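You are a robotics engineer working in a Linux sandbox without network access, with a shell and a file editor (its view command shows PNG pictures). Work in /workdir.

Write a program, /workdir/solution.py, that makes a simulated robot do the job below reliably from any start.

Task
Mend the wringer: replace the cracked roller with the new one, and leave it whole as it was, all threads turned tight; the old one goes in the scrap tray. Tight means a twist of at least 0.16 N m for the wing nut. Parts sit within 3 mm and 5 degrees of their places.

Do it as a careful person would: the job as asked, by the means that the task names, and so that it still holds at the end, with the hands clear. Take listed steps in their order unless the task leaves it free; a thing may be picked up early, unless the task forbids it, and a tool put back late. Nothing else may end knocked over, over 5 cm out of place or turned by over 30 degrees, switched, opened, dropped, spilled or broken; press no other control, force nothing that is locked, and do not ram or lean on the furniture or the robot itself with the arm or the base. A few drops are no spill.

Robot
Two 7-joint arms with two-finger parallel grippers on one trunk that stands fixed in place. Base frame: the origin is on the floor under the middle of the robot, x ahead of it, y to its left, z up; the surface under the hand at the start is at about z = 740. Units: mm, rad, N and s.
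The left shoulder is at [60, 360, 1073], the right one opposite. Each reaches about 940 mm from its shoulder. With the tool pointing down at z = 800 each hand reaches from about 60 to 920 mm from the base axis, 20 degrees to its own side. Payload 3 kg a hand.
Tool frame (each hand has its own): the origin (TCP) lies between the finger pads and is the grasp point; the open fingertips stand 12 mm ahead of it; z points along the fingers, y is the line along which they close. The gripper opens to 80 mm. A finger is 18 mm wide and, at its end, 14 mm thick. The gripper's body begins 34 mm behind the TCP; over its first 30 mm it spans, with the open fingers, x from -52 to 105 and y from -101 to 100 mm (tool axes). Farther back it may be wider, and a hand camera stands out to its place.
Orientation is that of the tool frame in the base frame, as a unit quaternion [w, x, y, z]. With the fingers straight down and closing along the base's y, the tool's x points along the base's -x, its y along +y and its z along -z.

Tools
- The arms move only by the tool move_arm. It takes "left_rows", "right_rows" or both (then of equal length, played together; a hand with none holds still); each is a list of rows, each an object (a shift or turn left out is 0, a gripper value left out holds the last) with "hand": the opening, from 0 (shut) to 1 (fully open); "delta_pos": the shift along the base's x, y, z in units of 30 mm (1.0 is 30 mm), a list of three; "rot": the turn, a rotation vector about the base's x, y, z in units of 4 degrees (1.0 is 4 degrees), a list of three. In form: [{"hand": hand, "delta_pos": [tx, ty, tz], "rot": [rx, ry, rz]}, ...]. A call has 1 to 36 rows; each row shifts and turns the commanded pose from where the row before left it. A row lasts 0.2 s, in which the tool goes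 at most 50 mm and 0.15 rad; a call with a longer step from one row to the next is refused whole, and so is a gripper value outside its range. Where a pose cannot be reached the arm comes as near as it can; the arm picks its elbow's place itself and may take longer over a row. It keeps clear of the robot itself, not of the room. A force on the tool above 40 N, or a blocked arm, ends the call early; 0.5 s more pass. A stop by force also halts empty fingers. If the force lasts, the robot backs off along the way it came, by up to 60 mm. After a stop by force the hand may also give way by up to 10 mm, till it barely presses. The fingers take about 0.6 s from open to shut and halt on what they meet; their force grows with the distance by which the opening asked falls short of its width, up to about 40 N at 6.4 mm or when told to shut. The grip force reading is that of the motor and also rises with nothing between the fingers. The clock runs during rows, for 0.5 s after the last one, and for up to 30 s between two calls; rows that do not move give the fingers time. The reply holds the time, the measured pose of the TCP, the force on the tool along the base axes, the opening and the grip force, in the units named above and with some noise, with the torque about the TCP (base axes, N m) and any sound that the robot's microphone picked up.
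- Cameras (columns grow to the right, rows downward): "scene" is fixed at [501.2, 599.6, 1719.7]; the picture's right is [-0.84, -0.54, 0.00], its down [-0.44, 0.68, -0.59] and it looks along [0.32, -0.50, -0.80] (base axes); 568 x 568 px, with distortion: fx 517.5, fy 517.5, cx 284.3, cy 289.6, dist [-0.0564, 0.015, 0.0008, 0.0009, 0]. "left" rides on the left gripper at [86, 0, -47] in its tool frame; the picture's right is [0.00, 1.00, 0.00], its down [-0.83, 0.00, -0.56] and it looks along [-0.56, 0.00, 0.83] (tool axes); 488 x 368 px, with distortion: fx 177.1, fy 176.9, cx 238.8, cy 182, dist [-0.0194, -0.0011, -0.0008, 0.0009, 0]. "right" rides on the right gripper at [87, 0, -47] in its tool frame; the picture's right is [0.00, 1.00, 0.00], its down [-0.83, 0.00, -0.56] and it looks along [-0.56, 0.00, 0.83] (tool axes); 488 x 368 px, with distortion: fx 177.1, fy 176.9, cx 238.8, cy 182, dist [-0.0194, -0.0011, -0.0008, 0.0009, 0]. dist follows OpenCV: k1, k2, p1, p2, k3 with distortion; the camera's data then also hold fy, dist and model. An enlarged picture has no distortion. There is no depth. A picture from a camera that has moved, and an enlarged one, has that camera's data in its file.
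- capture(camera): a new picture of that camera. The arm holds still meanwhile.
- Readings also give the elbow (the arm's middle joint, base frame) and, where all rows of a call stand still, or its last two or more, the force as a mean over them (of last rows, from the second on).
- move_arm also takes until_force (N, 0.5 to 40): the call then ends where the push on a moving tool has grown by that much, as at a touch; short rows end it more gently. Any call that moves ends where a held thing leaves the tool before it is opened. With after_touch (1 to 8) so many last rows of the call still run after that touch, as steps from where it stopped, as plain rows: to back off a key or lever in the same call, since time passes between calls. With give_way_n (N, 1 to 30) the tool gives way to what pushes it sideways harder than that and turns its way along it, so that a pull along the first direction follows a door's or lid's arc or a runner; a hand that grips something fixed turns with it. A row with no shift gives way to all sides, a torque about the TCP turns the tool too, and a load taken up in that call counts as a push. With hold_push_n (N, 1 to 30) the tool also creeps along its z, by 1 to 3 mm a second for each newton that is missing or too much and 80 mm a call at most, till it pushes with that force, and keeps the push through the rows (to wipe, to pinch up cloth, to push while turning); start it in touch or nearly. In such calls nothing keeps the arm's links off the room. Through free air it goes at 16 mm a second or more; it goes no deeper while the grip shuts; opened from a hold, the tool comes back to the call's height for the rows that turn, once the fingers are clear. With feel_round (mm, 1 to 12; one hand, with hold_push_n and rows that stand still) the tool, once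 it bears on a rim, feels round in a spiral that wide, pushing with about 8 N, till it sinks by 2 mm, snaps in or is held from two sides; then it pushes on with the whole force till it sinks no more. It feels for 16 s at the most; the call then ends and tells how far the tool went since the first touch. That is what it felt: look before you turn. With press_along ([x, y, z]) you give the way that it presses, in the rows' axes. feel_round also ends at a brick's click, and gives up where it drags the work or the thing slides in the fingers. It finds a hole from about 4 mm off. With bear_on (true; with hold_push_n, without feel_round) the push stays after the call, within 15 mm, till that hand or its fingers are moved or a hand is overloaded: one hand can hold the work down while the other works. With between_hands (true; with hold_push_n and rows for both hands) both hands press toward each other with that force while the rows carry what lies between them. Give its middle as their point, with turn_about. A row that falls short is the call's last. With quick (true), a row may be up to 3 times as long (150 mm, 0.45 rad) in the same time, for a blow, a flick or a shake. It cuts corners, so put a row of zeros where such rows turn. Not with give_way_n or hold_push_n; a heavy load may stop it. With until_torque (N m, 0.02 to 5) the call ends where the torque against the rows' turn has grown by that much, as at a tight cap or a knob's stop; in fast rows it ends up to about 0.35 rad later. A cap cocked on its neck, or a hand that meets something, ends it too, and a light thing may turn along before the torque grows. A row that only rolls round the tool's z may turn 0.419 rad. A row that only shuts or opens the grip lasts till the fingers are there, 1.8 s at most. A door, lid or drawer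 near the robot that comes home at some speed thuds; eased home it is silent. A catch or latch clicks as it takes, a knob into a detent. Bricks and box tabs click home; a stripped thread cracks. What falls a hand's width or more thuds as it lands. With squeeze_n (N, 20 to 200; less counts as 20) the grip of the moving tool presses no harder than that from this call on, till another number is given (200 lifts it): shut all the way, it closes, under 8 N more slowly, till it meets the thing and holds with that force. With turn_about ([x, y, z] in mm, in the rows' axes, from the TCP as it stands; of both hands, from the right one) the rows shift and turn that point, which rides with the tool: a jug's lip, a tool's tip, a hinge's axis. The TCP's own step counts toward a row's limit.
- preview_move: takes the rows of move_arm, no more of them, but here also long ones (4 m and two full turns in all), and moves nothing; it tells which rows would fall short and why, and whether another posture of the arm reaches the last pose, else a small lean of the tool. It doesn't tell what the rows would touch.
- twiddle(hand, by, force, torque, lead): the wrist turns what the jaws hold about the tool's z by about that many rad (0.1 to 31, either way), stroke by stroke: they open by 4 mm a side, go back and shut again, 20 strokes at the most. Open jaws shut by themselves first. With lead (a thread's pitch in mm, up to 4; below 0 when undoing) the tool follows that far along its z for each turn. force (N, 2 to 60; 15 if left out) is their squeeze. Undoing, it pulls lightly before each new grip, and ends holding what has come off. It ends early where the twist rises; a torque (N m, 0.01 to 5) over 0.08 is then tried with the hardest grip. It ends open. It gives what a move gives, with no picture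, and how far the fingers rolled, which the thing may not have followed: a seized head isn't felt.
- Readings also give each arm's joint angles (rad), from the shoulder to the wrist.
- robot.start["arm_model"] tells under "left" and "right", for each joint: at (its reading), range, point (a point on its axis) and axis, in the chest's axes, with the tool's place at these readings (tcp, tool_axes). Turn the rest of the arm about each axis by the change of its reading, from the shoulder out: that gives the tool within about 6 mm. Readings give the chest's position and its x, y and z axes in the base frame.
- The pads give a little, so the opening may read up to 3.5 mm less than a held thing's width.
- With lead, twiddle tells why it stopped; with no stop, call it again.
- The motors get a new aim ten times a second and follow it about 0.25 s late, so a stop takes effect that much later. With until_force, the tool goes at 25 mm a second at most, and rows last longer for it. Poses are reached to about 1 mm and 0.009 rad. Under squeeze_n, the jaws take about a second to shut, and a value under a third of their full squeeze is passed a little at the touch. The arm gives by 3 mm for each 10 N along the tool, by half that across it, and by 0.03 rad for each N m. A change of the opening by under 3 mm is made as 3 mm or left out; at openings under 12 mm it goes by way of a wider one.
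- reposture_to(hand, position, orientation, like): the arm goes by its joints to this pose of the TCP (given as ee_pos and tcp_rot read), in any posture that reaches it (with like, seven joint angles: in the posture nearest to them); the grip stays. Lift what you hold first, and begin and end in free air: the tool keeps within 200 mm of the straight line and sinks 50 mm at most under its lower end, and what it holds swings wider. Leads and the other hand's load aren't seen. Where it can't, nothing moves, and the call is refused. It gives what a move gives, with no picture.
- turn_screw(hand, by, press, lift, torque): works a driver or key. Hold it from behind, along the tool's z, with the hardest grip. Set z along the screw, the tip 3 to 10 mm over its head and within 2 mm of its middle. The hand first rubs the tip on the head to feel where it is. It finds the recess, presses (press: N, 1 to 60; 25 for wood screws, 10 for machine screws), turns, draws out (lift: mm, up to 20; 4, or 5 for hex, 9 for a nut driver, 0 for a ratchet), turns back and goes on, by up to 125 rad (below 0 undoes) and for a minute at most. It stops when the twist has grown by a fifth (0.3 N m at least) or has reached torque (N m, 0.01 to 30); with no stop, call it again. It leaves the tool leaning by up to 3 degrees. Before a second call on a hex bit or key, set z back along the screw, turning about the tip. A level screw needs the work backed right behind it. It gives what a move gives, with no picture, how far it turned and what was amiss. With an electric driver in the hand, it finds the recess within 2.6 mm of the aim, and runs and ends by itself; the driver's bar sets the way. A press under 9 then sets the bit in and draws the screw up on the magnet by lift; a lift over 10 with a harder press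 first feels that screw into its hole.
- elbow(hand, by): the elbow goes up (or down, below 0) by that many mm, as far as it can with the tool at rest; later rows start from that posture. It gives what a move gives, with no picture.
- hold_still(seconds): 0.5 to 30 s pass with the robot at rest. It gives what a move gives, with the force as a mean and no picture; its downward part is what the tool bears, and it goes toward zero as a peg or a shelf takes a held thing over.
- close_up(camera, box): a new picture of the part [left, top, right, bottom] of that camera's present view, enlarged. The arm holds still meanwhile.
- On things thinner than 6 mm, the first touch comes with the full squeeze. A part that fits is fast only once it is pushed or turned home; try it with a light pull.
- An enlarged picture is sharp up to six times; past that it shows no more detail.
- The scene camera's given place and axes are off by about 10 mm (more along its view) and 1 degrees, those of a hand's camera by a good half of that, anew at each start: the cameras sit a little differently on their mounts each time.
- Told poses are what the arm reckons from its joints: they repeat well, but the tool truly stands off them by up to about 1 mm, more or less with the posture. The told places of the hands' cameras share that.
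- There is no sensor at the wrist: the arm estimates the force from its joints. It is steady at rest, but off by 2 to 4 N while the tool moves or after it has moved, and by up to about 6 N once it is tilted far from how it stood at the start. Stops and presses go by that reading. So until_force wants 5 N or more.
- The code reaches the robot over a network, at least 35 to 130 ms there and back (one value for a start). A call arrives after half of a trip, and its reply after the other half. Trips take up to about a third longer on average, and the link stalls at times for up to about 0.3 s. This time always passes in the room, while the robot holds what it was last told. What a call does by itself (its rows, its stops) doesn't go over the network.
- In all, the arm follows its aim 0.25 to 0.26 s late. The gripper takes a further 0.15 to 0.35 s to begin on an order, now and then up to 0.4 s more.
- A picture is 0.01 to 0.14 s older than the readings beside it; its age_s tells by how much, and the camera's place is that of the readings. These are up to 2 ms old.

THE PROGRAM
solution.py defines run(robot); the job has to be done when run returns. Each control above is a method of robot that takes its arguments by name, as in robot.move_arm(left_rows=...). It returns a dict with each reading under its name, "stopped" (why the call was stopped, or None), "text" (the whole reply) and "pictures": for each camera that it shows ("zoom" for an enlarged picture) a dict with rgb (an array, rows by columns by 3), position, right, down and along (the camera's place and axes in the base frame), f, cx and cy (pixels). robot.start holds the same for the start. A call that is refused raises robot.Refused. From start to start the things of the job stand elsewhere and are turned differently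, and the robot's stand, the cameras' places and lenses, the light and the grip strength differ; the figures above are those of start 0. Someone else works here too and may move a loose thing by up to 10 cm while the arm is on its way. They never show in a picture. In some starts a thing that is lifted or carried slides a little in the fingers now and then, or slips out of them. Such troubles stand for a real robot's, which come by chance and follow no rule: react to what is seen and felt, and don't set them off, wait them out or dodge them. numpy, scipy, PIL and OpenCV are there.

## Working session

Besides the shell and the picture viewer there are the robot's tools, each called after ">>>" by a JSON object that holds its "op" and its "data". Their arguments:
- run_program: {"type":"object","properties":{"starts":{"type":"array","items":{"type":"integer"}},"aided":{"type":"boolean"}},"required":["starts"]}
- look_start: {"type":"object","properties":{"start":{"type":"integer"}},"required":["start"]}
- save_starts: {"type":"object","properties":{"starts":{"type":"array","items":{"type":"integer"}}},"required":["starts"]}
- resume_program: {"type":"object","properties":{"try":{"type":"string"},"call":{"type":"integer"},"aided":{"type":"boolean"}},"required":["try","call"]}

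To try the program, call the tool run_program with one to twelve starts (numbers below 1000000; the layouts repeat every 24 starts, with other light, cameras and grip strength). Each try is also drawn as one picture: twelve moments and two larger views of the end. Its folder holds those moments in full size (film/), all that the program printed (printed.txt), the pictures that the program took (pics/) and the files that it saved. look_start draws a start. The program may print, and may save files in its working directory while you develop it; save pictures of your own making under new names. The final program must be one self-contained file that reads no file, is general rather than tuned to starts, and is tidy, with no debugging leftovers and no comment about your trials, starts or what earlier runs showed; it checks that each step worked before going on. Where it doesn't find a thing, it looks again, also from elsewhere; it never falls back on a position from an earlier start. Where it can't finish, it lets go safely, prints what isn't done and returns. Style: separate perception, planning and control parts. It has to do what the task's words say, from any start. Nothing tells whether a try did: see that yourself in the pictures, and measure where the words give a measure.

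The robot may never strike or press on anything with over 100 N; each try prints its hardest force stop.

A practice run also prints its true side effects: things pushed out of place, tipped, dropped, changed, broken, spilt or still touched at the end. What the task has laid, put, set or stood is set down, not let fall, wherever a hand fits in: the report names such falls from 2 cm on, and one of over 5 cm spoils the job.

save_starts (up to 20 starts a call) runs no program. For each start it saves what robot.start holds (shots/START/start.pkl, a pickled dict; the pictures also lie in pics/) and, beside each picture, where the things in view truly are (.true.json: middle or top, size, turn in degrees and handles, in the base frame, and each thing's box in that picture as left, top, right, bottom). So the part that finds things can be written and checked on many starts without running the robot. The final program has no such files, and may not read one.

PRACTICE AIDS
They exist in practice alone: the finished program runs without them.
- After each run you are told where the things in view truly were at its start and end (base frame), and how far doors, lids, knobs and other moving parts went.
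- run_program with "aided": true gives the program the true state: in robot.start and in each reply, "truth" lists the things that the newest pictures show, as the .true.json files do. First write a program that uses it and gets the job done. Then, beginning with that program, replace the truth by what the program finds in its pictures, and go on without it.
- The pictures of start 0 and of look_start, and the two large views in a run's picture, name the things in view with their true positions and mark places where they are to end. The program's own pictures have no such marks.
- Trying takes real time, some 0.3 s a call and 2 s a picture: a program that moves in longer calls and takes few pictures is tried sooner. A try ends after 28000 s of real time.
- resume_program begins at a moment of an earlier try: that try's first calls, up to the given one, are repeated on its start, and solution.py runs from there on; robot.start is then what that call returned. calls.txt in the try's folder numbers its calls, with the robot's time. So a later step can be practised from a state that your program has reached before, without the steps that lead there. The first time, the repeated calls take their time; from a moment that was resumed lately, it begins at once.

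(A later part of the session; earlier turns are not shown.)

```bash
cd /workdir && cat src/4_planning.py
```

```text
# ======================================================================================
# Planning
# ======================================================================================

DOWN = turn(Y, 180)
CAMERA_DIP = 56.0       # of a hand camera's view below the horizontal while the tool points down
LOOK_BACK = 70.0        # from a grasp to the pose that looks at it
STEEPEST = 52.0         # tilt of the tool
TILTED = [turn(Y, tilt) @ DOWN for tilt in sorted(range(-50, 51), key=abs)]
REGRASP_COST = 200.0
CLEARANCE = 14.0        # of a moving hand and its load
CARRY_HEIGHT = 58.0     # of a load: above any loose thing on the table, yet with little way to fall

# From the wrist: z along the forearm, y along the wrist's hinge, where its housing stands out
FOREARM = Shape([cylinder(57, (-250, 55)), box((-46, 46), (0, 131), (-125, 50))])


def finger_solids(opening):
    section = np.array([(0, 12), (0, -34), (34, -34), (30, -14), (16, 12)]) + (opening / 2, 0)
    return [prism(section, (-9, 9), turn(Z, 90 * side) @ turn(X, 90)) for side in BOTH]


@functools.cache
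def hand_shape(opening):
    """The room that a hand takes up: its fingers, its body, the camera's bracket across that, and the wrist."""
    return Shape(finger_solids(opening) + [box((-33, 33), (-103, 103), (-100, -33)),
                                           box((-54, 108), (-26, 26), (-100, -33)),
                                           box((-56, 56), (-105, 105), (-170, -100)),
                                           box((-65, 65), (-65, 65), (-270, -170))])


@functools.cache
def hand_front(opening):
    """What a hand hides from its own camera."""
    return Shape(finger_solids(opening) + [box((-52, 38), (-101, 101), (-64, -34))], grain=3)


def tool_yaw(tool):
    return np.degrees(np.arctan2(-tool[0, 1], tool[1, 1]))


def tool_tilt(tool):
    return 180 - slant(tool)


@dataclass(frozen=True, eq=False)
class Hold:
    """A way to grip a part."""

    cost: float
    pose: np.ndarray            # of the tool in the part's frame
    width: float                # between the fingers; 0 if they only bear on the part
    delivers: bool = False      # whether the part can be built in with it
    lifts: bool = True          # whether it can carry the part, or only slide it
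    low: bool = False           # whether the fingertips go down to the face that the part lies on
    overturns: bool = False     # whether tilting the hand turns the part over
    play: float = 22.0          # of the open fingers round the part

    @property
    def opening(self):
        return round(self.width + self.play) if self.width else 0


@functools.cache
def grips_of(kind):
    """The holds across an upright part."""
    small = kind is NUT
    offsets = range(-kind.grip_span, kind.grip_span + 1, 12)
    leans = range(-36, 37, 6) if small else (-34, -26, -18, -12, -6, 0, 6, 12, 18, 26, 34)
    sways = (-18, -9, 0, 9, 18) if small else (0,)
    return [Hold(0.3 * abs(offset) + 0.006 * offset ** 2 + 1.5 * abs(lean) + abs(sway) + 8 * rank,
                 turn(Z, flip + sway) @ shift(offset, 0, height) @ turn(Y, lean) @ DOWN, kind.width,
                 delivers=abs(offset) < 30 and abs(lean) <= (0 if small else 18), lifts=abs(offset) <= kind.lift_span)
            for offset, lean, sway, flip, (rank, height)
            in itertools.product(offsets, leans, sways, (0, 180), enumerate(kind.grip_heights))]


@functools.cache
def leg_pinches():
    """Holds on a leg of the yoke."""
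    return [Hold(20 + 4 * back, shift(end * 115, y, z) @ turn(X, angle) @ turn(Z, flip) @ DOWN @ shift(z=-back),
                 16, overturns=True)
            for end, y, z, angle, flip, back
            in itertools.product(BOTH, (-8, 0, 8), (-8, -13, -18), range(0, 360, 6), (90, -90), (3, 5.5, 8))]


def low_holds(pose):
    """Holds on a nut however it lies, best from wing tip to wing tip."""
    holds = []
    for yaw, lean in itertools.product(range(0, 360, 15), range(-40, 41, 8)):
        by_tips, aside = yaw % 180 == 90, np.clip(lean / 4, -6, 6)
        x, y, _ = transform(pose, (0, 0, 7 if by_tips else -1))
        height = NUT.shape.bottom(pose) + 1.2 + (9 - abs(aside)) * abs(np.sin(np.radians(lean)))
        tool = shift(x, y, height) @ turn(Z, heading(pose) + yaw) @ turn(Y, lean) @ DOWN @ shift(aside, 0, -12)
        across = transform(inverse(tool) @ pose, NUT.shape.starts)[:, 1]
        holds.append(Hold(30 + 0.1 * lean ** 2 + (0 if by_tips else 100 + abs(wrap(yaw, 180))),
                          inverse(pose) @ tool @ shift(y=(across.min() + across.max()) / 2),
                          np.ptp(across), low=True, overturns=by_tips))
    return holds


@functools.cache
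def cramped_holds():
    """Holds on a roller that lies close to something: on its axle, or high up with the fingers barely open."""
    pinches = [Hold(90 + abs(lean), turn(Z, flip) @ shift(end * 115, 0, 1) @ turn(Y, end * lean) @ DOWN, 16,
                    lifts=False)
               for end, flip, lean in itertools.product(BOTH, (0, 180), (0, 12, 24, 36))]
    return pinches + [Hold(70 + 0.3 * abs(offset) + abs(lean),
                           turn(Z, flip) @ shift(offset, 0, 8) @ turn(Y, lean) @ DOWN, 44, lifts=False, play=6)
                      for offset, flip, lean in itertools.product(range(-72, 73, 24), (0, 180), (-12, 0, 12))]


def fingertip_drags(kind, pose):
    """Ways to bear on the top of a part with the shut fingers."""
    top, holds = transform(pose, kind.shape.starts)[:, 2].max(), []
    offsets = np.unique(np.linspace(-kind.grip_span, kind.grip_span, 7))
    for offset, yaw, lean in itertools.product(offsets, range(0, 360, 30), range(-36, 37, 12)):
        x, y, _ = transform(pose, (offset, 0, kind.grip_heights[0]))
        tip = shift(x, y, top + 3) @ turn(Z, heading(pose) + yaw) @ turn(Y, lean) @ DOWN
        holds.append(Hold(300 + 0.3 * abs(offset) + 0.5 * abs(lean) + 0.3 * abs(wrap(yaw, 90)),
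                          inverse(pose) @ tip @ shift(9 * np.sign(lean), 0, -12), 0, lifts=False))
    return holds


def holds_on(kind, pose):
    if kind.round:
        return grips_of(kind) + cramped_holds()
    special = low_holds(pose) if kind is NUT else leg_pinches() if kind is YOKE else []
    return grips_of(kind) + special + fingertip_drags(kind, pose)


@functools.cache
def crowding(kind, hold):
    """The cost of how near the open hand comes to the part in a hold."""
    part = Thing(kind.shape, IDENTITY)
    if Thing(hand_front(round(hold.width + 6)), hold.pose).gap_to(part) < 1:
        return np.inf
    gap = Thing(hand_shape(hold.opening), hold.pose).gap_to(part)
    return 4 * max(9 - gap, 0) if gap >= 2 else np.inf


def likeness(tool, other):
    """From 1 for two poses with the same fingertips and wrist, to 0 for two that are well apart."""
    return max(1 - max(separation(backed(tool, back), backed(other, back)) for back in (0, 200)) / 80, 0)


def rolled(kind, pose):
    """Poses that mean the same for a round part, each with the cost of tilting the hand to it."""
    if not kind.round:
        return [(0, pose)]
    along = pose[:3, 0]
    upright = make_pose(place_of(pose), np.c_[along, unit(np.cross(Z, along)), unit(Z - along[2] * along)])
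    return [(abs(tilt), upright @ turn(X, tilt)) for tilt in range(-36, 37, 6)]


def landing(kind, pose):
    """The roll at which a part comes to lie when it is let go in this attitude, and the cost of that."""
    if kind.round:
        return 0, 3 * abs(angle_between(pose[:3, 0], Z) - 90)
    if slant(pose) <= kind.rights_at:
        return 0, 3 * slant(pose)
    rest = min(kind.rests, key=lambda rest: abs(slant(pose) - rest))
    drop = abs(slant(pose) - rest)
    return np.copysign(rest, pose[2, 1]), 3 * rest + 2 * drop if rest and drop < 13 else np.inf


def levelled(kind, grip, opening):
    """The most nearly upright pose in which a gripped part can be set on the plane z = 0, with its cost."""
    def lowered(pose):
        pose = make_pose((0, 0, 0), (turn(Z, -heading(pose)) @ pose)[:3, :3])
        return raised(pose, -kind.shape.bottom(pose))

    def hand_cost(pose):
        tool = lowered(pose) @ inverse(grip)
        fingers, hand = hand_front(opening).bottom(tool), hand_shape(opening).bottom(tool)
        return 0 if fingers > -6 and hand >= min(fingers, 4) else np.inf

    poses = [tilted @ grip for tilted in TILTED]
    cost, pose = cheapest([(landing(kind, pose)[1], pose) for pose in poses], hand_cost)
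    if pose is None:
        return cost, None
    return cost, raised(lowered(pose), max(-hand_shape(opening).bottom(lowered(pose) @ inverse(grip)), 0))


@functools.cache
def best_holds(kind, roll):
    """The holds to take for a part that rests at this roll on a bare table."""
    pose, found = kind.shape.resting(roll), [(np.inf, None)]
    for hold in sorted(holds_on(kind, pose), key=lambda hold: hold.cost):
        tool = pose @ hold.pose
        if (hold.lifts and hold.cost < min(cost for cost, _ in found) + 4 and tool_tilt(tool) < STEEPEST
                and hand_shape(hold.opening).bottom(tool) > -0.5 and crowding(kind, hold) < np.inf):
            cost = hold.cost + crowding(kind, hold) + levelled(kind, inverse(hold.pose), hold.opening)[0]
            found.append((cost, hold))
    least = min(cost for cost, _ in found)
    return [hold for cost, hold in found if cost < least + 3]


def cheapest(options, extra_cost):
    """Of (cost, option) pairs, the one that is cheapest with its extra cost; None if none will do."""
    best = (np.inf, None)
    for cost, option in sorted(options, key=lambda pair: pair[0]):
        if cost >= best[0]:
            break
        cost += extra_cost(option)
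        if cost < best[0]:
            best = (cost, option)
    return best


def rising(value, ease, limit, slope):
    """A cost that is nothing up to `ease`, then grows, steeply near `limit`, and is endless past that."""
    share = (value - ease) / (limit - ease)
    return np.inf if share > 1 else slope * max(share, 0) + 500 * max(share - 0.8, 0)


class Reach:
    """Where an arm can put its tool."""

    WRIST_BACK, WRIST_OFFSET, LONGEST = 207.0, 88.0, 711.0
    MIDDLE_TWIST, TWIST_RANGE = -45.0, 162.0

    def __init__(self, shoulder):
        self.shoulder = shoulder
        self.side = np.sign(shoulder[1])
        self.home = shift(560, self.side * 400, 1090) @ turn(Y, 10) @ DOWN

    def bearing(self, tool):
        x, y, _ = place_of(tool) - self.shoulder
        return np.degrees(np.arctan2(y, x))

    def span(self, pose):
        """The level distance of a pose from the shoulder."""
        return np.linalg.norm((place_of(pose) - self.shoulder)[:2])

    def twist(self, tool):
        """About how far the last joint is from the middle of its range."""
        return wrap(self.side * (tool_yaw(tool) - self.bearing(tool)) - self.MIDDLE_TWIST)

    def twisted(self, tool, twist):
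        """The pose turned about the vertical till it has that twist."""
        spin = turn(Z, self.side * (twist - self.twist(tool)))
        return make_pose(place_of(tool), (spin @ tool)[:3, :3])

    def wrist(self, tool):
        """The place of the wrist, seen from the shoulder."""
        axis = tool[:3, 2]
        on_axis = place_of(tool) - self.WRIST_BACK * axis - self.shoulder
        return on_axis - self.WRIST_OFFSET * unit(on_axis - (on_axis @ axis) * axis)

    def stretch(self, tool):
        return np.linalg.norm(self.wrist(tool))

    def eased(self, tool):
        """The pose tilted about the fingers, as little as will bring the wrist well within reach."""
        axis = turn(Z, self.bearing(tool))[:3, 1]
        poses = (make_pose(place_of(tool), (turn(axis, -tilt) @ tool)[:3, :3]) for tilt in range(0, 41, 2))
        return next((pose for pose in poses if self.stretch(pose) < self.LONGEST - 4), tool)

    def can_leave(self, tool):
        """Whether the tool can both take a pose and withdraw from it."""
        return all(self.stretch(backed(tool, back)) < self.LONGEST + 4 for back in (0, LOOK_BACK))

    def forearm(self, tool):
        """The forearm, as low as the elbow may hold it."""
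        wrist = self.wrist(tool)
        along, hinge = unit(wrist), -self.side * unit(np.cross(wrist, tool[:3, 2]))
        pose = make_pose(self.shoulder + wrist, np.c_[np.cross(hinge, along), hinge, along])
        return Thing(FOREARM, pose @ turn(Y, -self.side * 10))

    def strain(self, tool):
        stretch = self.stretch(tool)
        if stretch < 380 or tool_tilt(tool) > STEEPEST:
            return np.inf
        return rising(stretch, 675, self.LONGEST, 18) + rising(abs(self.twist(tool)), 105, self.TWIST_RANGE, 18)

    def line(self, start, target, step, turn_step):
        """Poses along a straight move, which turns the way round that the wrist allows."""
        spin = self.side * (self.twist(target) - self.twist(start)) + self.bearing(target) - self.bearing(start)
        tilt = to_twist(turn(Z, -spin) @ target @ inverse(start))[3:]
        way = place_of(target) - place_of(start)
        count = int(max(np.linalg.norm(way) / step, (abs(spin) + np.linalg.norm(tilt)) / turn_step)) + 1
        return [make_pose(place_of(start) + share * way, (turn(Z, share * spin) @ turn(tilt, share) @ start)[:3, :3])
                for share in np.linspace(0, 1, count + 1)[1:]]

    def path(self, stops, step, turn_step):
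        return [pose for leg in itertools.pairwise(stops) for pose in self.line(*leg, step, turn_step)]


class Planner:
    """Chooses grasps, places, viewpoints and routes for one arm."""

    def __init__(self, reach, world, team):
        self.reach, self.world, self.team = reach, world, team

    def serves(self, part):
        """Whether this arm is one to bring a part to where it is to go."""
        goal = self.world.destinations(part)[0]
        return self.reach.side * goal[1, 3] > 0 if part.kind is NUT else self.reach.span(goal) < 870

    def arm_cost(self, tool):
        """The cost of a pose for the arm: its strain, and how near its forearm comes to the wringer."""
        cost = self.reach.strain(tool)
        if cost < np.inf and (self.reach.shoulder + self.reach.wrist(tool))[2] < self.world.table_height + 330:
            forearm = self.reach.forearm(tool)
            room = min(forearm.gap_to(thing) for thing in (self.world.frame, self.world.bar) if thing.pose is not None)
            cost += rising(-room, -28, 0, 25)
        return cost

    def visit_cost(self, tool, opening, lift, obstacles):
        """The cost of bringing the open hand to a pose along its axis, and of lifting it from there."""
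        poses = [tool, backed(tool, 25), backed(tool, LOOK_BACK), raised(tool, lift / 2), raised(tool, lift)]
        shape = hand_shape(opening)
        if shape.bottom(tool) < self.world.table_height - 0.5:
            return np.inf
        cost = self.arm_cost(tool)
        if cost < np.inf:
            cost = max(cost, *(self.reach.strain(pose) for pose in poses))
        for pose in poses:
            if cost < np.inf:
                hand = Thing(shape, pose)
                room = min(hand.gap_to(thing) for thing in obstacles)
                cost += rising(-room, -8, 0.5, 10) * (1 if pose is tool else 0.2)
        return cost

    def arrival(self, part, grip):
        """The best pose in which a gripped part can be brought to where it is to go, with its cost."""
        kind, world = part.kind, self.world
        if kind is NUT and not self.serves(part):
            return np.inf, None
        options = [(cost + 5 * rank + (30 if flip and kind in (BAR, YOKE) else 0), pose @ turn(Z, flip))
                   for rank, goal in enumerate(world.destinations(part))
                   for cost, pose in rolled(kind, goal) for flip in (0, 180)]
        obstacles = world.things(part, world.tray, *([world.bar] if kind is NUT else []))
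        return cheapest(options, lambda pose: self.visit_cost(pose @ inverse(grip), kind.width + 10,
                                                              kind.entry + 20, obstacles))

    @functools.cache
    def onward_holds(self, part, roll):
        """The best holds, with their costs, for this arm to bring on a part that rests at this roll."""
        if roll or part.kind not in (YOKE, BAR):
            return [(0, hold) for hold in best_holds(part.kind, roll)]
        holds = [(hold.cost + self.arrival(part, inverse(hold.pose))[0], hold)
                 for hold in grips_of(part.kind) if hold.delivers]
        return sorted((pair for pair in holds if pair[0] < np.inf), key=lambda pair: pair[0])[:8]

    def regrip_cost(self, part, place, roll, obstacles):
        """The cost of taking a part well where it rests at this roll, for an arm that can bring it on."""
        pose = place @ part.shape.resting(roll)
        options = [(cost, (planner, hold)) for planner in self.team if planner.serves(part)
                   for cost, hold in planner.onward_holds(part, roll)]

        def extra_cost(option):
            planner, hold = option
            return planner.visit_cost(pose @ hold.pose, hold.opening, 50, obstacles)

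        return cheapest(options, extra_cost)[0] - min((cost for cost, _ in options), default=0)

    def clear_slides(self, part):
        """The shifts along the table that take a part to where its middle can be gripped, with their costs."""
        world, obstacles = self.world, self.world.things(part)
        start = shift(*part.pose[:2, 3], max(part.bottom(), world.table_height)) @ turn(Z, heading(part.pose))
        leeways = [min(part.gap_to(thing) - 1, 3) for thing in obstacles]
        roll, brink = landing(part.kind, part.pose)[0], 75 if part.kind.round else 40
        slides = []
        for along, aside in itertools.product(range(-160, 161, 20), range(-100, 101, 20)):
            way = start[:3, :3] @ (along, aside, 0)
            cost = 0.2 * np.linalg.norm(way) + rising(-world.table.margin(place_of(start) + way), -120, -brink, 20)
            passes = [Thing(part.shape, shift(*share * way) @ part.pose) for share in np.linspace(0, 1, 6)[1:]]
            if cost < np.inf and all(each.gap_to(thing) > leeway for each in passes
                                     for thing, leeway in zip(obstacles, leeways)):
                slides.append((cost + self.regrip_cost(part, shift(*way) @ start, roll, obstacles), way))
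        return [(cost, way) for cost, way in slides if cost < np.inf]

    def slide(self, part, tool, opening, slides):
        """The best of those shifts for a hand that grips the part at `tool`, with its cost."""
        obstacles = self.world.things(part)
        return cheapest(slides, lambda way: sum(self.visit_cost(shift(*share * way) @ tool, opening, 0, obstacles)
                                                for share in (1 / 3, 2 / 3, 1)) / 3)

    def grasp(self, part, to_deliver, avoid=()):
        """The cost of the best grasp and of what follows it, its hold, and the part's pose as the hold means it.

        With `to_deliver`, a hold that takes the part straight to where it is to go is preferred.
        Tool poses like those in `avoid` are shunned.
        """
        kind, holds, obstacles = part.kind, holds_on(part.kind, part.pose), self.world.things(part)
        options = [(hold.cost + cost + REGRASP_COST * (not hold.lifts), (hold, pose))
                   for cost, pose in rolled(kind, part.pose)
                   for hold in holds if tool_tilt(pose @ hold.pose) < STEEPEST]
        slides = functools.cache(self.clear_slides)

        @functools.cache
        def carrying_cost(hold):
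            grip = inverse(hold.pose)
            cost = levelled(kind, grip, hold.opening)[0]
            if not to_deliver:
                return cost
            return min(cost + REGRASP_COST, self.arrival(part, grip)[0] if hold.delivers else np.inf)

        def extra_cost(option):
            hold, pose = option
            tool = pose @ hold.pose
            cost = self.visit_cost(tool, hold.opening, kind.entry + 20, obstacles)
            if cost < np.inf:
                cost += crowding(kind, hold) + 40 * sum(likeness(tool, other) for other in avoid)
            if cost == np.inf:
                return cost
            return cost + (carrying_cost(hold) if hold.lifts else self.slide(part, tool, hold.opening, slides(part))[0])

        cost, option = cheapest(options, extra_cost)
        hold, pose = option or (None, None)
        if hold and hold.lifts and (not to_deliver or carrying_cost(hold) >= REGRASP_COST):
            cost += min(0.5 * self.parking(part, inverse(hold.pose), hold.opening)[0], 1000)
        return cost, hold, pose

    def parking(self, part, grip, opening, avoid=()):
        """A pose on the bare table that is easy to take again, with its cost.

        It keeps off the table's edges, off other things, and off those in `avoid` by the margin given with each.
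        """
        world, kind = self.world, part.kind
        attitude, goal = levelled(kind, grip, opening)[1], world.destinations(part)[0]
        if attitude is None:
            return np.inf, None
        taken = [(thing, 25 if thing in (world.new_roller, world.tray) else 0) for thing in world.things(part)]
        maps = world.table.to_edge, world.table.room([*taken, *avoid]), world.table.room([(world.frame, 0)])
        spots = np.array([(x, y, world.table_height) for x in range(400, 900, 12)
                          for y in np.arange(world.table.sides[0] + 130, world.table.sides[1] - 130, 12)])
        spots = spots[np.linalg.norm((spots - self.reach.shoulder)[:, :2], axis=1) < 900]
        carry = sum(np.linalg.norm((spots - place_of(pose))[:, :2], axis=1) for pose in (part.pose, goal))
        half = kind.shape.starts[:, 0].max()
        options = []
        for angle in heading(goal) + np.arange(0, 360, 15):
            spine = transform(turn(Z, angle), np.outer(np.linspace(-half, half, 11), X))
            columns, rows = world.table.cells(spots[:, None] + spine).T
            edge, room, lane = (distances[rows, columns].min(0) - kind.width / 2 for distances in maps)
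            costs = (1.5 * np.maximum(85 - edge, 0) + np.maximum(50 - room, 0)
                     + (0 if kind is NUT else 0.8) * np.maximum(130 - lane, 0)
                     + 0.07 * carry + 0.04 * abs(wrap(angle - heading(goal))))
            fit = (edge > (50 if kind.round else 25)) & (room > 14)
            options += [(cost, (place, angle)) for cost, place in zip(costs[fit], spots[fit])]
        obstacles = [*world.things(part), Thing(ROLLER_SHAPE, world.destinations(world.old_roller)[0])]
        wanted = [Thing(ROLLER_SHAPE, pose) for pose in world.kept_free if not kind.round]
        roll = landing(kind, attitude)[0]

        def extra_cost(option):
            place = shift(*option[0]) @ turn(Z, option[1])
            tool = place @ attitude @ inverse(grip)
            cost = self.reach.strain(raised(tool, LOOK_BACK)) + self.reach.strain(backed(tool, LOOK_BACK))
            if cost < np.inf:
                room = min(Thing(hand_shape(opening), tool).gap_to(thing) for thing in obstacles)
                cost += rising(-room, -26, -8, 20) + self.arm_cost(tool)
            if cost < np.inf:
                cost += min(self.regrip_cost(part, place, roll, obstacles), 2 * REGRASP_COST)
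                cost += 40 * any(Thing(part.shape, place @ attitude).gap_to(roller) < 25 for roller in wanted)
            return cost

        cost, option = cheapest(options, extra_cost)
        return cost, None if option is None else shift(*option[0]) @ turn(Z, option[1]) @ attitude

    def regrasp_places(self):
        """A place, if there is one, where the new roller could be laid down to be gripped anew."""
        roller = self.world.new_roller
        hold = best_holds(roller.kind, 0)[0]
        place = self.parking(roller, inverse(hold.pose), hold.opening)[1]
        return [] if place is None else [place]

    def viewpoint(self, camera, target, wish, movers, obstacles, avoid=()):
        """The tool pose whose camera looks at a point most nearly as wished: (azimuth, dip, distance).

        A hand with a load looks past it, to one side.
        """
        options, asides = [], (0,) if len(movers) == 1 else (160, -160)
        for *change, aside in itertools.product((0, 15, -15, 30, -30, 60, -60), (0, 10, -10, -20),
                                                (0, 40, 90, 160, 260), asides):
            azimuth, dip, distance = np.add(wish, change)
            rotation = turn(Z, azimuth) @ turn(Y, dip - CAMERA_DIP) @ DOWN @ make_pose((0, 0, 0), camera[:3, :3])
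            options.append((np.abs(change) @ (1, 1.5, 0.3),
                            shift(*target) @ rotation @ shift(aside, 0, -distance) @ inverse(camera)))
        sides = self.world.table.sides if self.world.table else (-np.inf, np.inf)

        def extra_cost(tool):
            if tool_tilt(tool) > 42 or not sides[0] + 120 < tool[1, 3] < sides[1] - 120:
                return np.inf
            cost = self.arm_cost(tool)
            if cost == np.inf or any(separation(tool, other) < 50 for other in avoid):
                return np.inf
            return cost if self.room(tool, movers, obstacles) > 2 * CLEARANCE else np.inf

        return cheapest(options, extra_cost)[1]

    def room(self, tool, movers, obstacles):
        """How far `movers`, pairs of a shape and its pose in the tool, keep off the table and the obstacles."""
        things = [Thing(shape, tool @ held) for shape, held in movers]
        return min(*(thing.bottom() - self.world.table_height for thing in things),
                   *(thing.gap_to(obstacle) for thing in things for obstacle in obstacles))

    def route(self, start, target, movers, obstacles):
        """The stops of the lowest clear way to a target at one height; None if there is none."""
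        def lifted(pose, height):
            return raised(pose, max(height - pose[2, 3], 0))

        for detour, height in itertools.product(((), (self.reach.home,)), range(760, 1180, 20)):
            if height >= min(start[2, 3], target[2, 3]) - 20:
                stops = [self.reach.eased(lifted(start, height)), *detour, lifted(target, height)]
                if all(self.reach.stretch(pose) < Reach.LONGEST + 4 and self.room(pose, movers, obstacles) > CLEARANCE
                       for pose in [stops[0], *self.reach.path(stops, 20, 10)]):
                    return [*stops, target]
        return None

    def skim(self, corners, movers, load):
        """Stops along a track, each as low as the load, which is the last of the movers, can be carried there."""
        track, obstacles = [corners[0], *self.reach.path(corners, 24, 8)], self.world.things(load)
        heights = np.array([pose[2, 3] for pose in track])
        for index, pose in enumerate(track[1:-1], 1):
            lowest = raised(pose, self.world.table_height + CARRY_HEIGHT - load.shape.bottom(pose @ movers[-1][1]))
            extra = STUD_TOP + 40 - CARRY_HEIGHT
            while extra > 0 and (spare := self.room(raised(lowest, extra), movers, obstacles) - CLEARANCE) > 6:
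                extra = max(extra - spare, 0)
            heights[index] = lowest[2, 3] + extra
        apart = np.abs(np.subtract.outer(*2 * [np.arange(len(track))]))
        heights = (heights - 45 * np.maximum(apart - 1, 0)).max(1)
        return [raised(pose, height - pose[2, 3]) for pose, height in zip(track, heights)] + [corners[-1]]

    def hazard(self, stops, load, grip):
        """The harm that a fall might do along a way: more from a height, near an edge and onto other things."""
        world, total = self.world, 0.0
        loose = [part for part in world.parts if part is not load and world.is_aside(part)]
        for tool in self.reach.path(stops, 25, 9):
            height = load.shape.bottom(tool @ grip) - world.table_height
            fallen = Thing(load.shape, raised(tool @ grip, 8 - height))
            gap = min(fallen.gap_to(world.frame), fallen.gap_to(world.crank))
            by_wringer = (10 if load.kind.round else 4) if gap < 5 else 2 * (gap < 55)
            on_parts = sum(1 if part.kind is NUT else 4 for part in loose if fallen.gap_to(part) < 8)
            far = max(self.reach.span(fallen.pose) - 780, 0) / 20
            near_edge = max(100 - world.table.margin(place_of(fallen.pose)), 0) / 80
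            total += (height + 20) * (1 + by_wringer + on_parts + far + near_edge)
        return total

    def carrying_route(self, start, target, movers, obstacles, load):
        """The stops of a way that keeps a load low and over the bare table; None if there is none."""
        order = 1 if start[2, 3] > target[2, 3] else -1
        high, low = [start, target][::order]
        along, across, _ = self.world.frame.pose[:3, :3].T
        abreast = along * (along @ (place_of(low) - place_of(high)))
        tracks = [[high, low]] + [[high, *(shift(*aside * across + share * abreast) @ high for share in shares), low]
                                  for aside in (90, 135, -90, -135) for shares in ((0,), (0, 0.5), (0, 0.85))]
        ways = [self.skim(track[::order], movers, load) for track in tracks
                if all(self.reach.strain(corner) < np.inf for corner in track[1:-1])]

        def blocked(stops):
            free = all(self.arm_cost(tool) < np.inf and self.room(tool, movers, obstacles) > CLEARANCE - 2
                       for tool in stops[1:-2])
            return 0 if free else np.inf

        return cheapest([(self.hazard([start, *stops], load, movers[-1][1]), stops) for stops in ways], blocked)[1]
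```

```bash
cd /workdir && cat src/5_control.py && sed -n 1,330p src/6_job.py
```

```text
# ======================================================================================
# Control
# ======================================================================================

ROW_MM, ROW_DEGREES, MOST_ROWS, FULL_OPENING = 30.0, 4.0, 36, 80.0


class Robot:
    """The robot's tools, its newest readings and its two arms."""

    def __init__(self, tools):
        self.tools, self.readings = tools, dict(tools.start)
        self.left, self.right = Arm(self, "left"), Arm(self, "right")
        self.arms = (self.left, self.right)

    def call(self, tool, **arguments):
        try:
            reply = getattr(self.tools, tool)(**arguments)
        except self.tools.Refused as refusal:
            raise Setback(f"{tool} was refused: {refusal}") from refusal
        self.readings.update(reply)
        return reply

    def other(self, arm):
        return self.right if arm is self.left else self.left

    def scene(self):
        return View(self.call("capture", camera="scene")["pictures"]["scene"], Mount())


class Arm:
    """One arm with its fingers, its camera and the part that it carries.

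    `aim` is the pose that it is commanded to, `grip` the pose of its load in the tool, and `source`
    the pose that the load was taken from.
    """

    def __init__(self, robot, name):
        self.robot, self.name = robot, name
        start = robot.readings
        shoulder = start["chest position"] + start["arm_model"][name]["point"][0] @ np.array(start["chest axes"])
        self.reach = Reach(shoulder)
        picture = start["pictures"][name]
        self.lens = View(picture, Mount())
        self.told_camera = inverse(self.pose) @ self.lens.told
        self.aim = self.pose
        self.load = self.hold = self.grip = self.source = None

    def reading(self, key):
        return np.array(self.robot.readings[f"{self.name}_{key}"], float)

    @property
    def pose(self):
        return make_pose(self.reading("ee_pos"), Rotation.from_quat(np.roll(self.reading("tcp_rot"), -1)).as_matrix())

    @property
    def gap(self):
        return float(self.reading("finger_gap"))

    @property
    def camera(self):
        """The camera's true pose in the tool."""
        return self.told_camera @ self.lens.mount.pose

    def hand(self):
        return Thing(hand_shape(round(self.gap)), self.pose)

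    def look(self, points=None, at_load=False):
        """A picture from this hand, enlarged round the points if there are any."""
        pixels = []
        if points is not None:
            self.lens.told = self.pose @ self.told_camera
            pixels, inside = self.lens.project(points)
            pixels = pixels[inside]
        if len(pixels):
            half = np.maximum(0.55 * np.ptp(pixels, axis=0) + 8, self.lens.size / 11)
            middle = (pixels.min(0) + pixels.max(0)) / 2
            corners = np.clip([middle - half, middle + half], 0, self.lens.size)
            picture = self.robot.call("close_up", camera=self.name, box=corners.astype(int).ravel().tolist())
        else:
            picture = self.robot.call("capture", camera=self.name)
        hands = [Thing(hand_front(round(self.gap) + 2), self.pose), self.robot.other(self).hand()]
        if self.load and not at_load:
            hands.append(Thing(self.load.shape, self.load.pose))
        return View(next(iter(picture["pictures"].values())), self.lens.mount, hands)

    def rows(self, poses):
        rows = [{"delta_pos": ((place_of(after) - place_of(before)) / ROW_MM).tolist(),
                 "rot": (to_twist(after @ inverse(before))[3:] / ROW_DEGREES).tolist()}
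                for before, after in itertools.pairwise([self.aim, *poses])]
        return {f"{self.name}_rows": rows}

    def can_follow(self, stops):
        poses = self.reach.path([self.aim, *stops], 150, 30)
        stride = len(poses) // MOST_ROWS + 1
        preview = self.robot.call("preview_move", **self.rows(poses[(len(poses) - 1) % stride::stride]))
        return "would meet" not in preview["text"]

    def play(self, poses, **until):
        """Goes through poses, one in each row; tells whether the force or torque in `until` ended that."""
        for first in range(0, len(poses), MOST_ROWS):
            part = poses[first:first + MOST_ROWS]
            stopped = self.robot.call("move_arm", **self.rows(part), **until)["stopped"]
            strayed = separation(self.pose, part[-1]) > 9
            self.aim = self.pose if stopped or strayed else part[-1]
            for arm in self.robot.arms:
                arm.follow_load()
            if stopped and until and "asked" in stopped:
                return True
            if stopped or strayed:
                raise Setback(stopped or f"the {self.name} hand fell short")
        return False

    def take(self, part, hold):
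        """Notes that the shut fingers have a part."""
        self.load, self.hold, self.source = part, hold, part.pose
        self.grip = inverse(self.pose) @ part.pose

    def follow_load(self):
        part = self.load
        if part:
            part.pose = self.pose @ self.grip
            if self.gap < 2:
                self.load, part.lost = None, True
                raise Setback(f"the {part.name} slipped out of the fingers")

    def move(self, *stops, step=40.0):
        """Moves through free air, which also shows how far the arm stands off its aim."""
        self.play([*self.reach.path([self.aim, *stops], step, min(step, 8)), stops[-1]])
        self.aim = blend(self.aim, self.pose, 0.4)

    def feel(self, target, force=7.0, step=2.0):
        """Moves slowly, and slower still near the end; tells whether a touch ended the move."""
        poses = self.reach.line(self.aim, target, step, 2)
        return self.play(poses[1:-11:2] + poses[-11:], until_force=force)

    def rise(self, height):
        self.move(raised(self.aim, height), step=20)

    def roll(self, angle, pitch=0.0, step=23.0, **until):
        """Turns the tool about its own axis, counter-clockwise from above, along a thread."""
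        angles = np.linspace(0, angle, int(np.ceil(abs(angle) / step)) + 1)[1:]
        return self.play([backed(self.aim, pitch * each / 360) @ turn(Z, -each) for each in angles], **until)

    def set_fingers(self, opening, **limit):
        self.robot.call("move_arm", **{f"{self.name}_rows": [{"hand": opening / FULL_OPENING}]}, **limit)

    def open(self, opening):
        self.load = None
        if abs(self.gap - opening) > 3:
            self.set_fingers(opening)

    def close(self, width, gently=False):
        """Shuts the fingers; tells whether they met something of that width, or gently, anything at all."""
        self.set_fingers(0, squeeze_n=20 if gently else 200)
        return (6 if gently else width - 4.5) < self.gap < width + 3

    def is_anchored(self):
        """Tugs gently at what the fingers hold; tells whether that kept the hand down."""
        aim, height = self.aim, self.pose[2, 3]
        self.play(2 * [raised(aim, 4)])
        if self.pose[2, 3] > height + 0.9:
            return False
        self.play([aim])
        return True

    def twist_felt(self):
        """The torque about the vertical, at rest."""
        self.robot.call("hold_still", seconds=0.5)
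        return self.reading("ft_torque")[2]


# ======================================================================================
# The job
# ======================================================================================

ATTEMPTS = 10
TIGHT_TORQUE = 0.5
NUT_OPENING = 54
NUDGES = (0, 0), (1.1, 0), (-1.1, 0), (2.2, 0), (-2.2, 0), (0, 1), (0, -1)     # along the wringer and across it

# How far a pose may be off: in mm along a part, across it and upward, and in degrees about these
SPOTTED = (7, 7, 2), (1, 2, 5)
SIGHTED = (4, 4, 4), (4, 3, 3)
KNOWN = (3, 3, 0.5), (0.4, 0.4, 2)
KNOWN_BUT_LEVEL = (3, 3, 2), (1, 1.5, 2)
SEATED = (1, 1, 0.3), (0.3, 0.2, 0.4)


class Job:
    def __init__(self, tools):
        self.robot, self.world = Robot(tools), World()
        team = []
        team += [Planner(arm.reach, self.world, team) for arm in self.robot.arms]
        self.planners = dict(zip(self.robot.arms, team))
        self.studs = {}
        self.misses = self.nudges = None

    def steps(self):
        world = self.world
        return [("find the wringer", self.survey, None),
                *((f"take off the {part.name}", self.take_off, part) for part in world.built_in[:4]),
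                ("put the cracked roller in the scrap tray", self.scrap, world.old_roller),
                *((f"fit the {part.name}", self.fit, part) for part in (world.new_roller, world.yoke, world.bar)),
                *((f"screw on the {nut.name}", self.screw_on, nut) for nut in world.nuts),
                *((f"tighten the {nut.name}", self.tighten, nut) for nut in (*world.nuts, world.nuts[0])),
                ("check the work", self.check, None)]

    def run(self):
        steps = self.steps()
        for index, (name, step, part) in enumerate(steps):
            try:
                self.persist(name, step, part)
            except Failure as failure:
                self.let_go()
                print(f"Stopped: {failure}. Not done: {'; '.join(name for name, *_ in steps[index:])}.")
                return
        print("The wringer is mended.")

    def persist(self, name, step, part):
        self.misses, self.nudges = [], itertools.cycle(NUDGES)
        for _ in range(ATTEMPTS):
            try:
                return step(part) if part else step()
            except Setback as setback:
                print(f"Setback ({name}): {setback}.")
                for arm in self.robot.arms:
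                    self.back_off(arm)
        raise Failure(f"could not {name}")

    def back_off(self, arm):
        for _ in range(2):
            try:
                if not arm.load and arm.gap < 50:
                    arm.open(NUT_OPENING)
                if arm.pose[2, 3] < self.world.table_height + 230:
                    arm.move(arm.reach.eased(raised(arm.aim, 30) if arm.load else backed(arm.aim, 45)), step=15)
                return
            except Setback as setback:
                print(f"Setback (backing off): {setback}.")

    def let_go(self):
        """Sets down what the hands hold and withdraws them, with a second try for each."""
        for arm in 2 * sorted(self.robot.arms, key=lambda arm: arm.load is not None):
            try:
                if arm.load:
                    self.park(arm)
                self.send_home(arm)
            except (Setback, Failure) as trouble:
                print(f"The {arm.name} hand could not withdraw: {trouble}.")

    # Moving about

    def nearest_arm(self, place):
        return min(self.robot.arms, key=lambda arm: np.linalg.norm(place - arm.reach.shoulder))

    def surroundings(self, arm):
        """What moves with a hand, and what it has to keep clear of."""
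        movers = [(arm.hand().shape, IDENTITY)] + ([(arm.load.shape, arm.grip)] if arm.load else [])
        return movers, [*self.world.things(arm.load), self.robot.other(arm).hand()]

    def way_to(self, arm, target):
        planner, trip = self.planners[arm], (arm.aim, target, *self.surroundings(arm))
        return (arm.load and planner.carrying_route(*trip, arm.load)) or planner.route(*trip)

    def travel(self, arm, target):
        stops = self.way_to(arm, target)
        if stops is None:
            raise Setback(f"no clear way for the {arm.name} hand")
        arm.move(*stops, step=25 if arm.load else 42)

    def send_home(self, arm):
        if separation(arm.pose, arm.reach.home) > 10:
            self.travel(arm, arm.reach.home)

    def scout(self, place):
        """The arm that is to look at a place; the other makes way unless it holds something."""
        arm = self.nearest_arm(place)
        if not self.robot.other(arm).load:
            self.send_home(self.robot.other(arm))
        return arm

    def view_from(self, arm, target, wish, points=None):
        """Brings the camera to look at a point; None if it cannot get there."""
        barred = []
        for _ in range(6):
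            tool = self.planners[arm].viewpoint(arm.camera, target, wish, *self.surroundings(arm), barred)
            if tool is None:
                break
            stops = self.way_to(arm, tool)
            if stops and arm.can_follow(stops):
                arm.move(*stops, step=25 if arm.load else 42)
                return arm.look(points)
            barred.append(tool)
        return None

    # Finding things

    def survey(self):
        world, wringer = self.world, Thing(self.world.whole_wringer(), None)
        wide = self.first_look(wringer)
        world.set_wringer(wringer.pose)
        found = []
        for arm in self.robot.arms:
            self.calibrate_camera(arm, wringer)
            found.append(wringer.pose)
            self.send_home(arm)
            wide.append(arm.look())
        world.set_wringer(blend(*found, 0.5))
        world.table = TableTop(wide, world.frame)
        for part in (world.new_roller, world.tray, world.rack):
            fits = [self.fit_spotted(view, part, place_of(view.pose) + 150 * X, 380) for view in wide]
            pose, quality = max(fits, key=lambda fit: fit[1])
            if quality > (GOOD_SUPPORT + 0.1 if part is world.rack else SURE_SUPPORT):
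                part.pose = pose
        for part in (world.new_roller, world.tray):
            if part.pose is None:
                self.search(part)
        world.square_rack()
        world.kept_free = self.planners[self.nearest_arm(place_of(world.new_roller.pose))].regrasp_places()

    def first_look(self, wringer):
        """Looks from high up till the wringer is found; gives the pictures."""
        views = []
        for x, y, tilt in ((610, 280, 8), (560, 200, 0), (640, 380, 12)):
            for arm in self.robot.arms:
                arm.move(shift(x, arm.reach.side * y, 1130) @ turn(Y, tilt) @ DOWN)
                views.append(arm.look())
            guesses = spot_wringer(views) + spot_wringer([*views, self.robot.scene()])
            fits = [best_fit([view], wringer.shape, guesses, freedom((12, 15, 8), (0.5, 0.5, 2.5)))
                    for view in views[-2:]]
            pose, quality = max(fits, key=lambda fit: fit[1])
            if quality > GOOD_SUPPORT + 0.05:
                wringer.pose = shift(*pose[:2, 3], TABLE_HEIGHT) @ turn(Z, heading(pose))
                return views
        raise Failure("the wringer is nowhere in sight")

    def calibrate_camera(self, arm, wringer):
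        side, views = arm.reach.side, []
        self.send_home(self.robot.other(arm))
        for azimuth, dip, along in ((50, 56, 115), (0, 34, -20), (-20, 62, 115), (-90, 38, 115),
                                    (-130, 66, 20), (-175, 56, 115)):
            target = transform(wringer.pose, (side * along, 0, 130))
            near = wringer.points()[np.linalg.norm(wringer.points() - target, axis=1) < 170]
            views.append(self.view_from(arm, target, (side * azimuth, dip, 220), near))
        if calibrate([view for view in views if view], wringer, arm.lens.mount) < 0.7:
            raise Setback(f"the {arm.name} camera does not agree with itself")

    def at_hand(self, place):
        """Whether a place is on the part of the table that the work is done on."""
        return (self.world.table.margin(place_of(place)) > -80
                and min(arm.reach.span(place) for arm in self.robot.arms) < 970)

    def fit_spotted(self, view, part, centre, radius):
        scenery = self.world.things(part)
        places = spot(view, part.kind, centre, radius, self.world.table_height, scenery)
        guesses = [place @ part.shape.resting(0) for place in places if self.at_hand(place)]
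        return best_fit([view], part.outline, guesses, freedom(*SPOTTED), scenery)

    def match(self, views, part, guesses, doubt):
        """The best fit of a part from some guesses, and its support."""
        leeway = level_freedom(guesses[0], *doubt)
        if part.kind is NUT:
            leeway[5] = 10
        return best_fit(views, part.outline, guesses, leeway, self.world.things(part))

    def refit(self, views, part, guesses, doubt):
        """Takes a part's pose from views, if its outline is there; tells whether it was."""
        pose, quality = self.match(views, part, guesses, doubt)
        if quality > GOOD_SUPPORT:
            part.pose, part.lost = self.world.on_table(pose) if part.kind is TRAY else pose, False
        return quality > GOOD_SUPPORT

    def confirm(self, arm, part):
        """Looks whether a part is still about where it was, and refines its pose."""
        guesses, doubt = [part.pose], KNOWN
        if self.world.is_seated(part):
            doubt = SEATED
        elif part.kind.round:
            guesses, doubt = [part.pose, raised(part.pose, RACK.patch[2])], KNOWN_BUT_LEVEL
        part.lost = not self.refit([arm.look(part.points())], part, guesses, doubt)
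        return not part.lost

    def search(self, part):
        """Looks for a part round its last place, and then all over the table."""
        world = self.world
        places = [place_of(world.frame.pose) + (-40, y, 0) for y in (330, -330, 0)]
        if part.pose is not None:
            places = 2 * [np.r_[part.pose[:2, 3], world.table_height]] + places
        for place, azimuth in zip(2 * places, itertools.cycle((0, -80))):
            arm = self.scout(place)
            view = self.view_from(arm, place, (arm.reach.side * azimuth, 64, 330))
            fits = self.sightings(arm, view, part, place) if view else []
            if any(self.verify(arm, part, *fit) for fit in fits[:2]):
                return
        raise Failure(f"the {part.name} is nowhere in sight")

    def sightings(self, arm, view, part, place):
        """The poses that a part may have in a view, each with an enlarged picture, the likeliest first."""
        world, kind = self.world, part.kind
        headings = range(0, 360, 30) if kind is NUT else (0, 180)
        places = [where for floor in world.floors(part)
                  for where in spot(view, kind, place, 260, floor, world.things(part), count=4)
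                  if self.at_hand(where) and (floor == world.table_height or world.bar.distance(place_of(where)) < 8)]
        candidates = [[[where @ turn(Z, angle) @ kind.shape.resting(roll) for angle in headings if roll or angle < 180]
                       for roll in kind.rests] for where in places]
        if part.seat is not None and part.pose is not None and separation(world.seat_of(part), part.pose) < 200:
            candidates.append([[pose] for pose in world.perches(part)])
        fits = []
        for attitudes in candidates:
            close = arm.look(Thing(part.shape, attitudes[-1][0]).points())
            pose, quality = max((self.match([close], part, guesses, SPOTTED) for guesses in attitudes),
                                key=lambda fit: fit[1])
            fits.append((quality, pose, close))
        return [(pose, close) for quality, pose, close in sorted(fits, key=lambda fit: -fit[0])
                if quality > GOOD_SUPPORT and world.can_rest(part, pose, 20)]

    def verify(self, arm, part, pose, first):
        """Looks at a sighting from another side too; tells whether the part is there."""
        world = self.world
        azimuth = tool_yaw(arm.pose) + arm.reach.side * (70 if arm.reach.twist(arm.pose) < 0 else -70)
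        second = self.view_from(arm, place_of(pose), (azimuth, 58, 160 + part.shape.radius),
                                Thing(part.shape, pose).points())
        pose, quality = self.match([first, second] if second else [first], part, [pose], SIGHTED)
        if quality < (GOOD_SUPPORT if part.kind is NUT else SURE_SUPPORT) or not world.can_rest(part, pose, 9):
            return False
        part.pose, part.lost = pose, False
        if world.is_seated(part) and part.kind is not NUT:
            part.pose = world.seat_of(part)
        elif -6 < part.bottom() - world.table_height < 2:
            part.pose = world.settled(part)
        return True

    def revisit(self, *parts):
        """Looks from above whether parts still lie where they did, and searches for those that do not."""
        place = place_of(parts[0].pose)
        view = self.view_from(self.scout(place), place, (0, 64, 260), parts[0].points())
        for part in parts:
            if not (view and self.refit([view], part, [part.pose], KNOWN)):
                self.search(part)

    # Picking and placing

    def holder(self, part):
        return next((arm for arm in self.robot.arms if arm.load is part), None)

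    def tidy_up(self):
        """Sets down what the hands hold, and finds what is lost."""
        for arm in self.robot.arms:
            if arm.load:
                self.park(arm)
        for part in self.world.parts:
            if part.lost:
                self.search(part)

    def make_room(self, part):
        """Moves a neighbour away from a part that no hand can get at."""
        for other in self.world.neighbours(part):
            if any(planner.grasp(other, False)[0] < np.inf for planner in self.planners.values()):
                return self.park(self.pick(other, to_deliver=False), [(part, 105)])
        part.lost = True
        raise Setback(f"no hand can take the {part.name} as it lies")

    def approach(self, part, to_deliver):
        """Brings the better hand over a part, and looks; gives the arm and its hold."""
        for _ in range(4):
            self.tidy_up()
            plans = {arm: self.planners[arm].grasp(part, to_deliver, self.misses) for arm in self.robot.arms}
            arm = min(plans, key=lambda arm: plans[arm][0] + 0.05 * abs(part.pose[1, 3] - arm.reach.shoulder[1]))
            cost, hold, pose = plans[arm]
            if cost == np.inf:
                self.make_room(part)
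                continue
            self.send_home(self.robot.other(arm))
            arm.open(hold.opening)
            self.travel(arm, backed(pose @ hold.pose, LOOK_BACK))
            part.pose = pose
            if self.confirm(arm, part) and separation(part.pose, pose) < 6:
                if hold.low:
                    part.pose = shift(*part.pose[:2, 3] - pose[:2, 3]) @ pose
                return arm, hold
        raise Setback(f"the {part.name} does not stay where it is seen")

    def close_on(self, arm, part, tool, width, low=False):
        """Brings the open hand round a part, and grips it. Fingers that go low feel for the face beneath."""
        play = arm.hand().shape.bottom(tool) - (part.bottom() if low else self.world.table_height)
        try:
            arm.move(backed(tool, 32), step=15)
            if arm.feel(raised(tool, -play - 3.5) if play < 2 else tool) or play < 2:
                height = arm.pose[2, 3] - tool[2, 3]
                if height > 3 + 0.5 * len(self.misses):
                    raise Setback(f"the fingers met something beside the {part.name}")
                arm.move(raised(tool, height + (-0.3 if low else 0.8)))
            if not arm.close(width, gently=low):
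                raise Setback(f"the fingers missed the {part.name}")
        except Setback:
            part.lost = True
            self.misses.append(tool)
            raise
```

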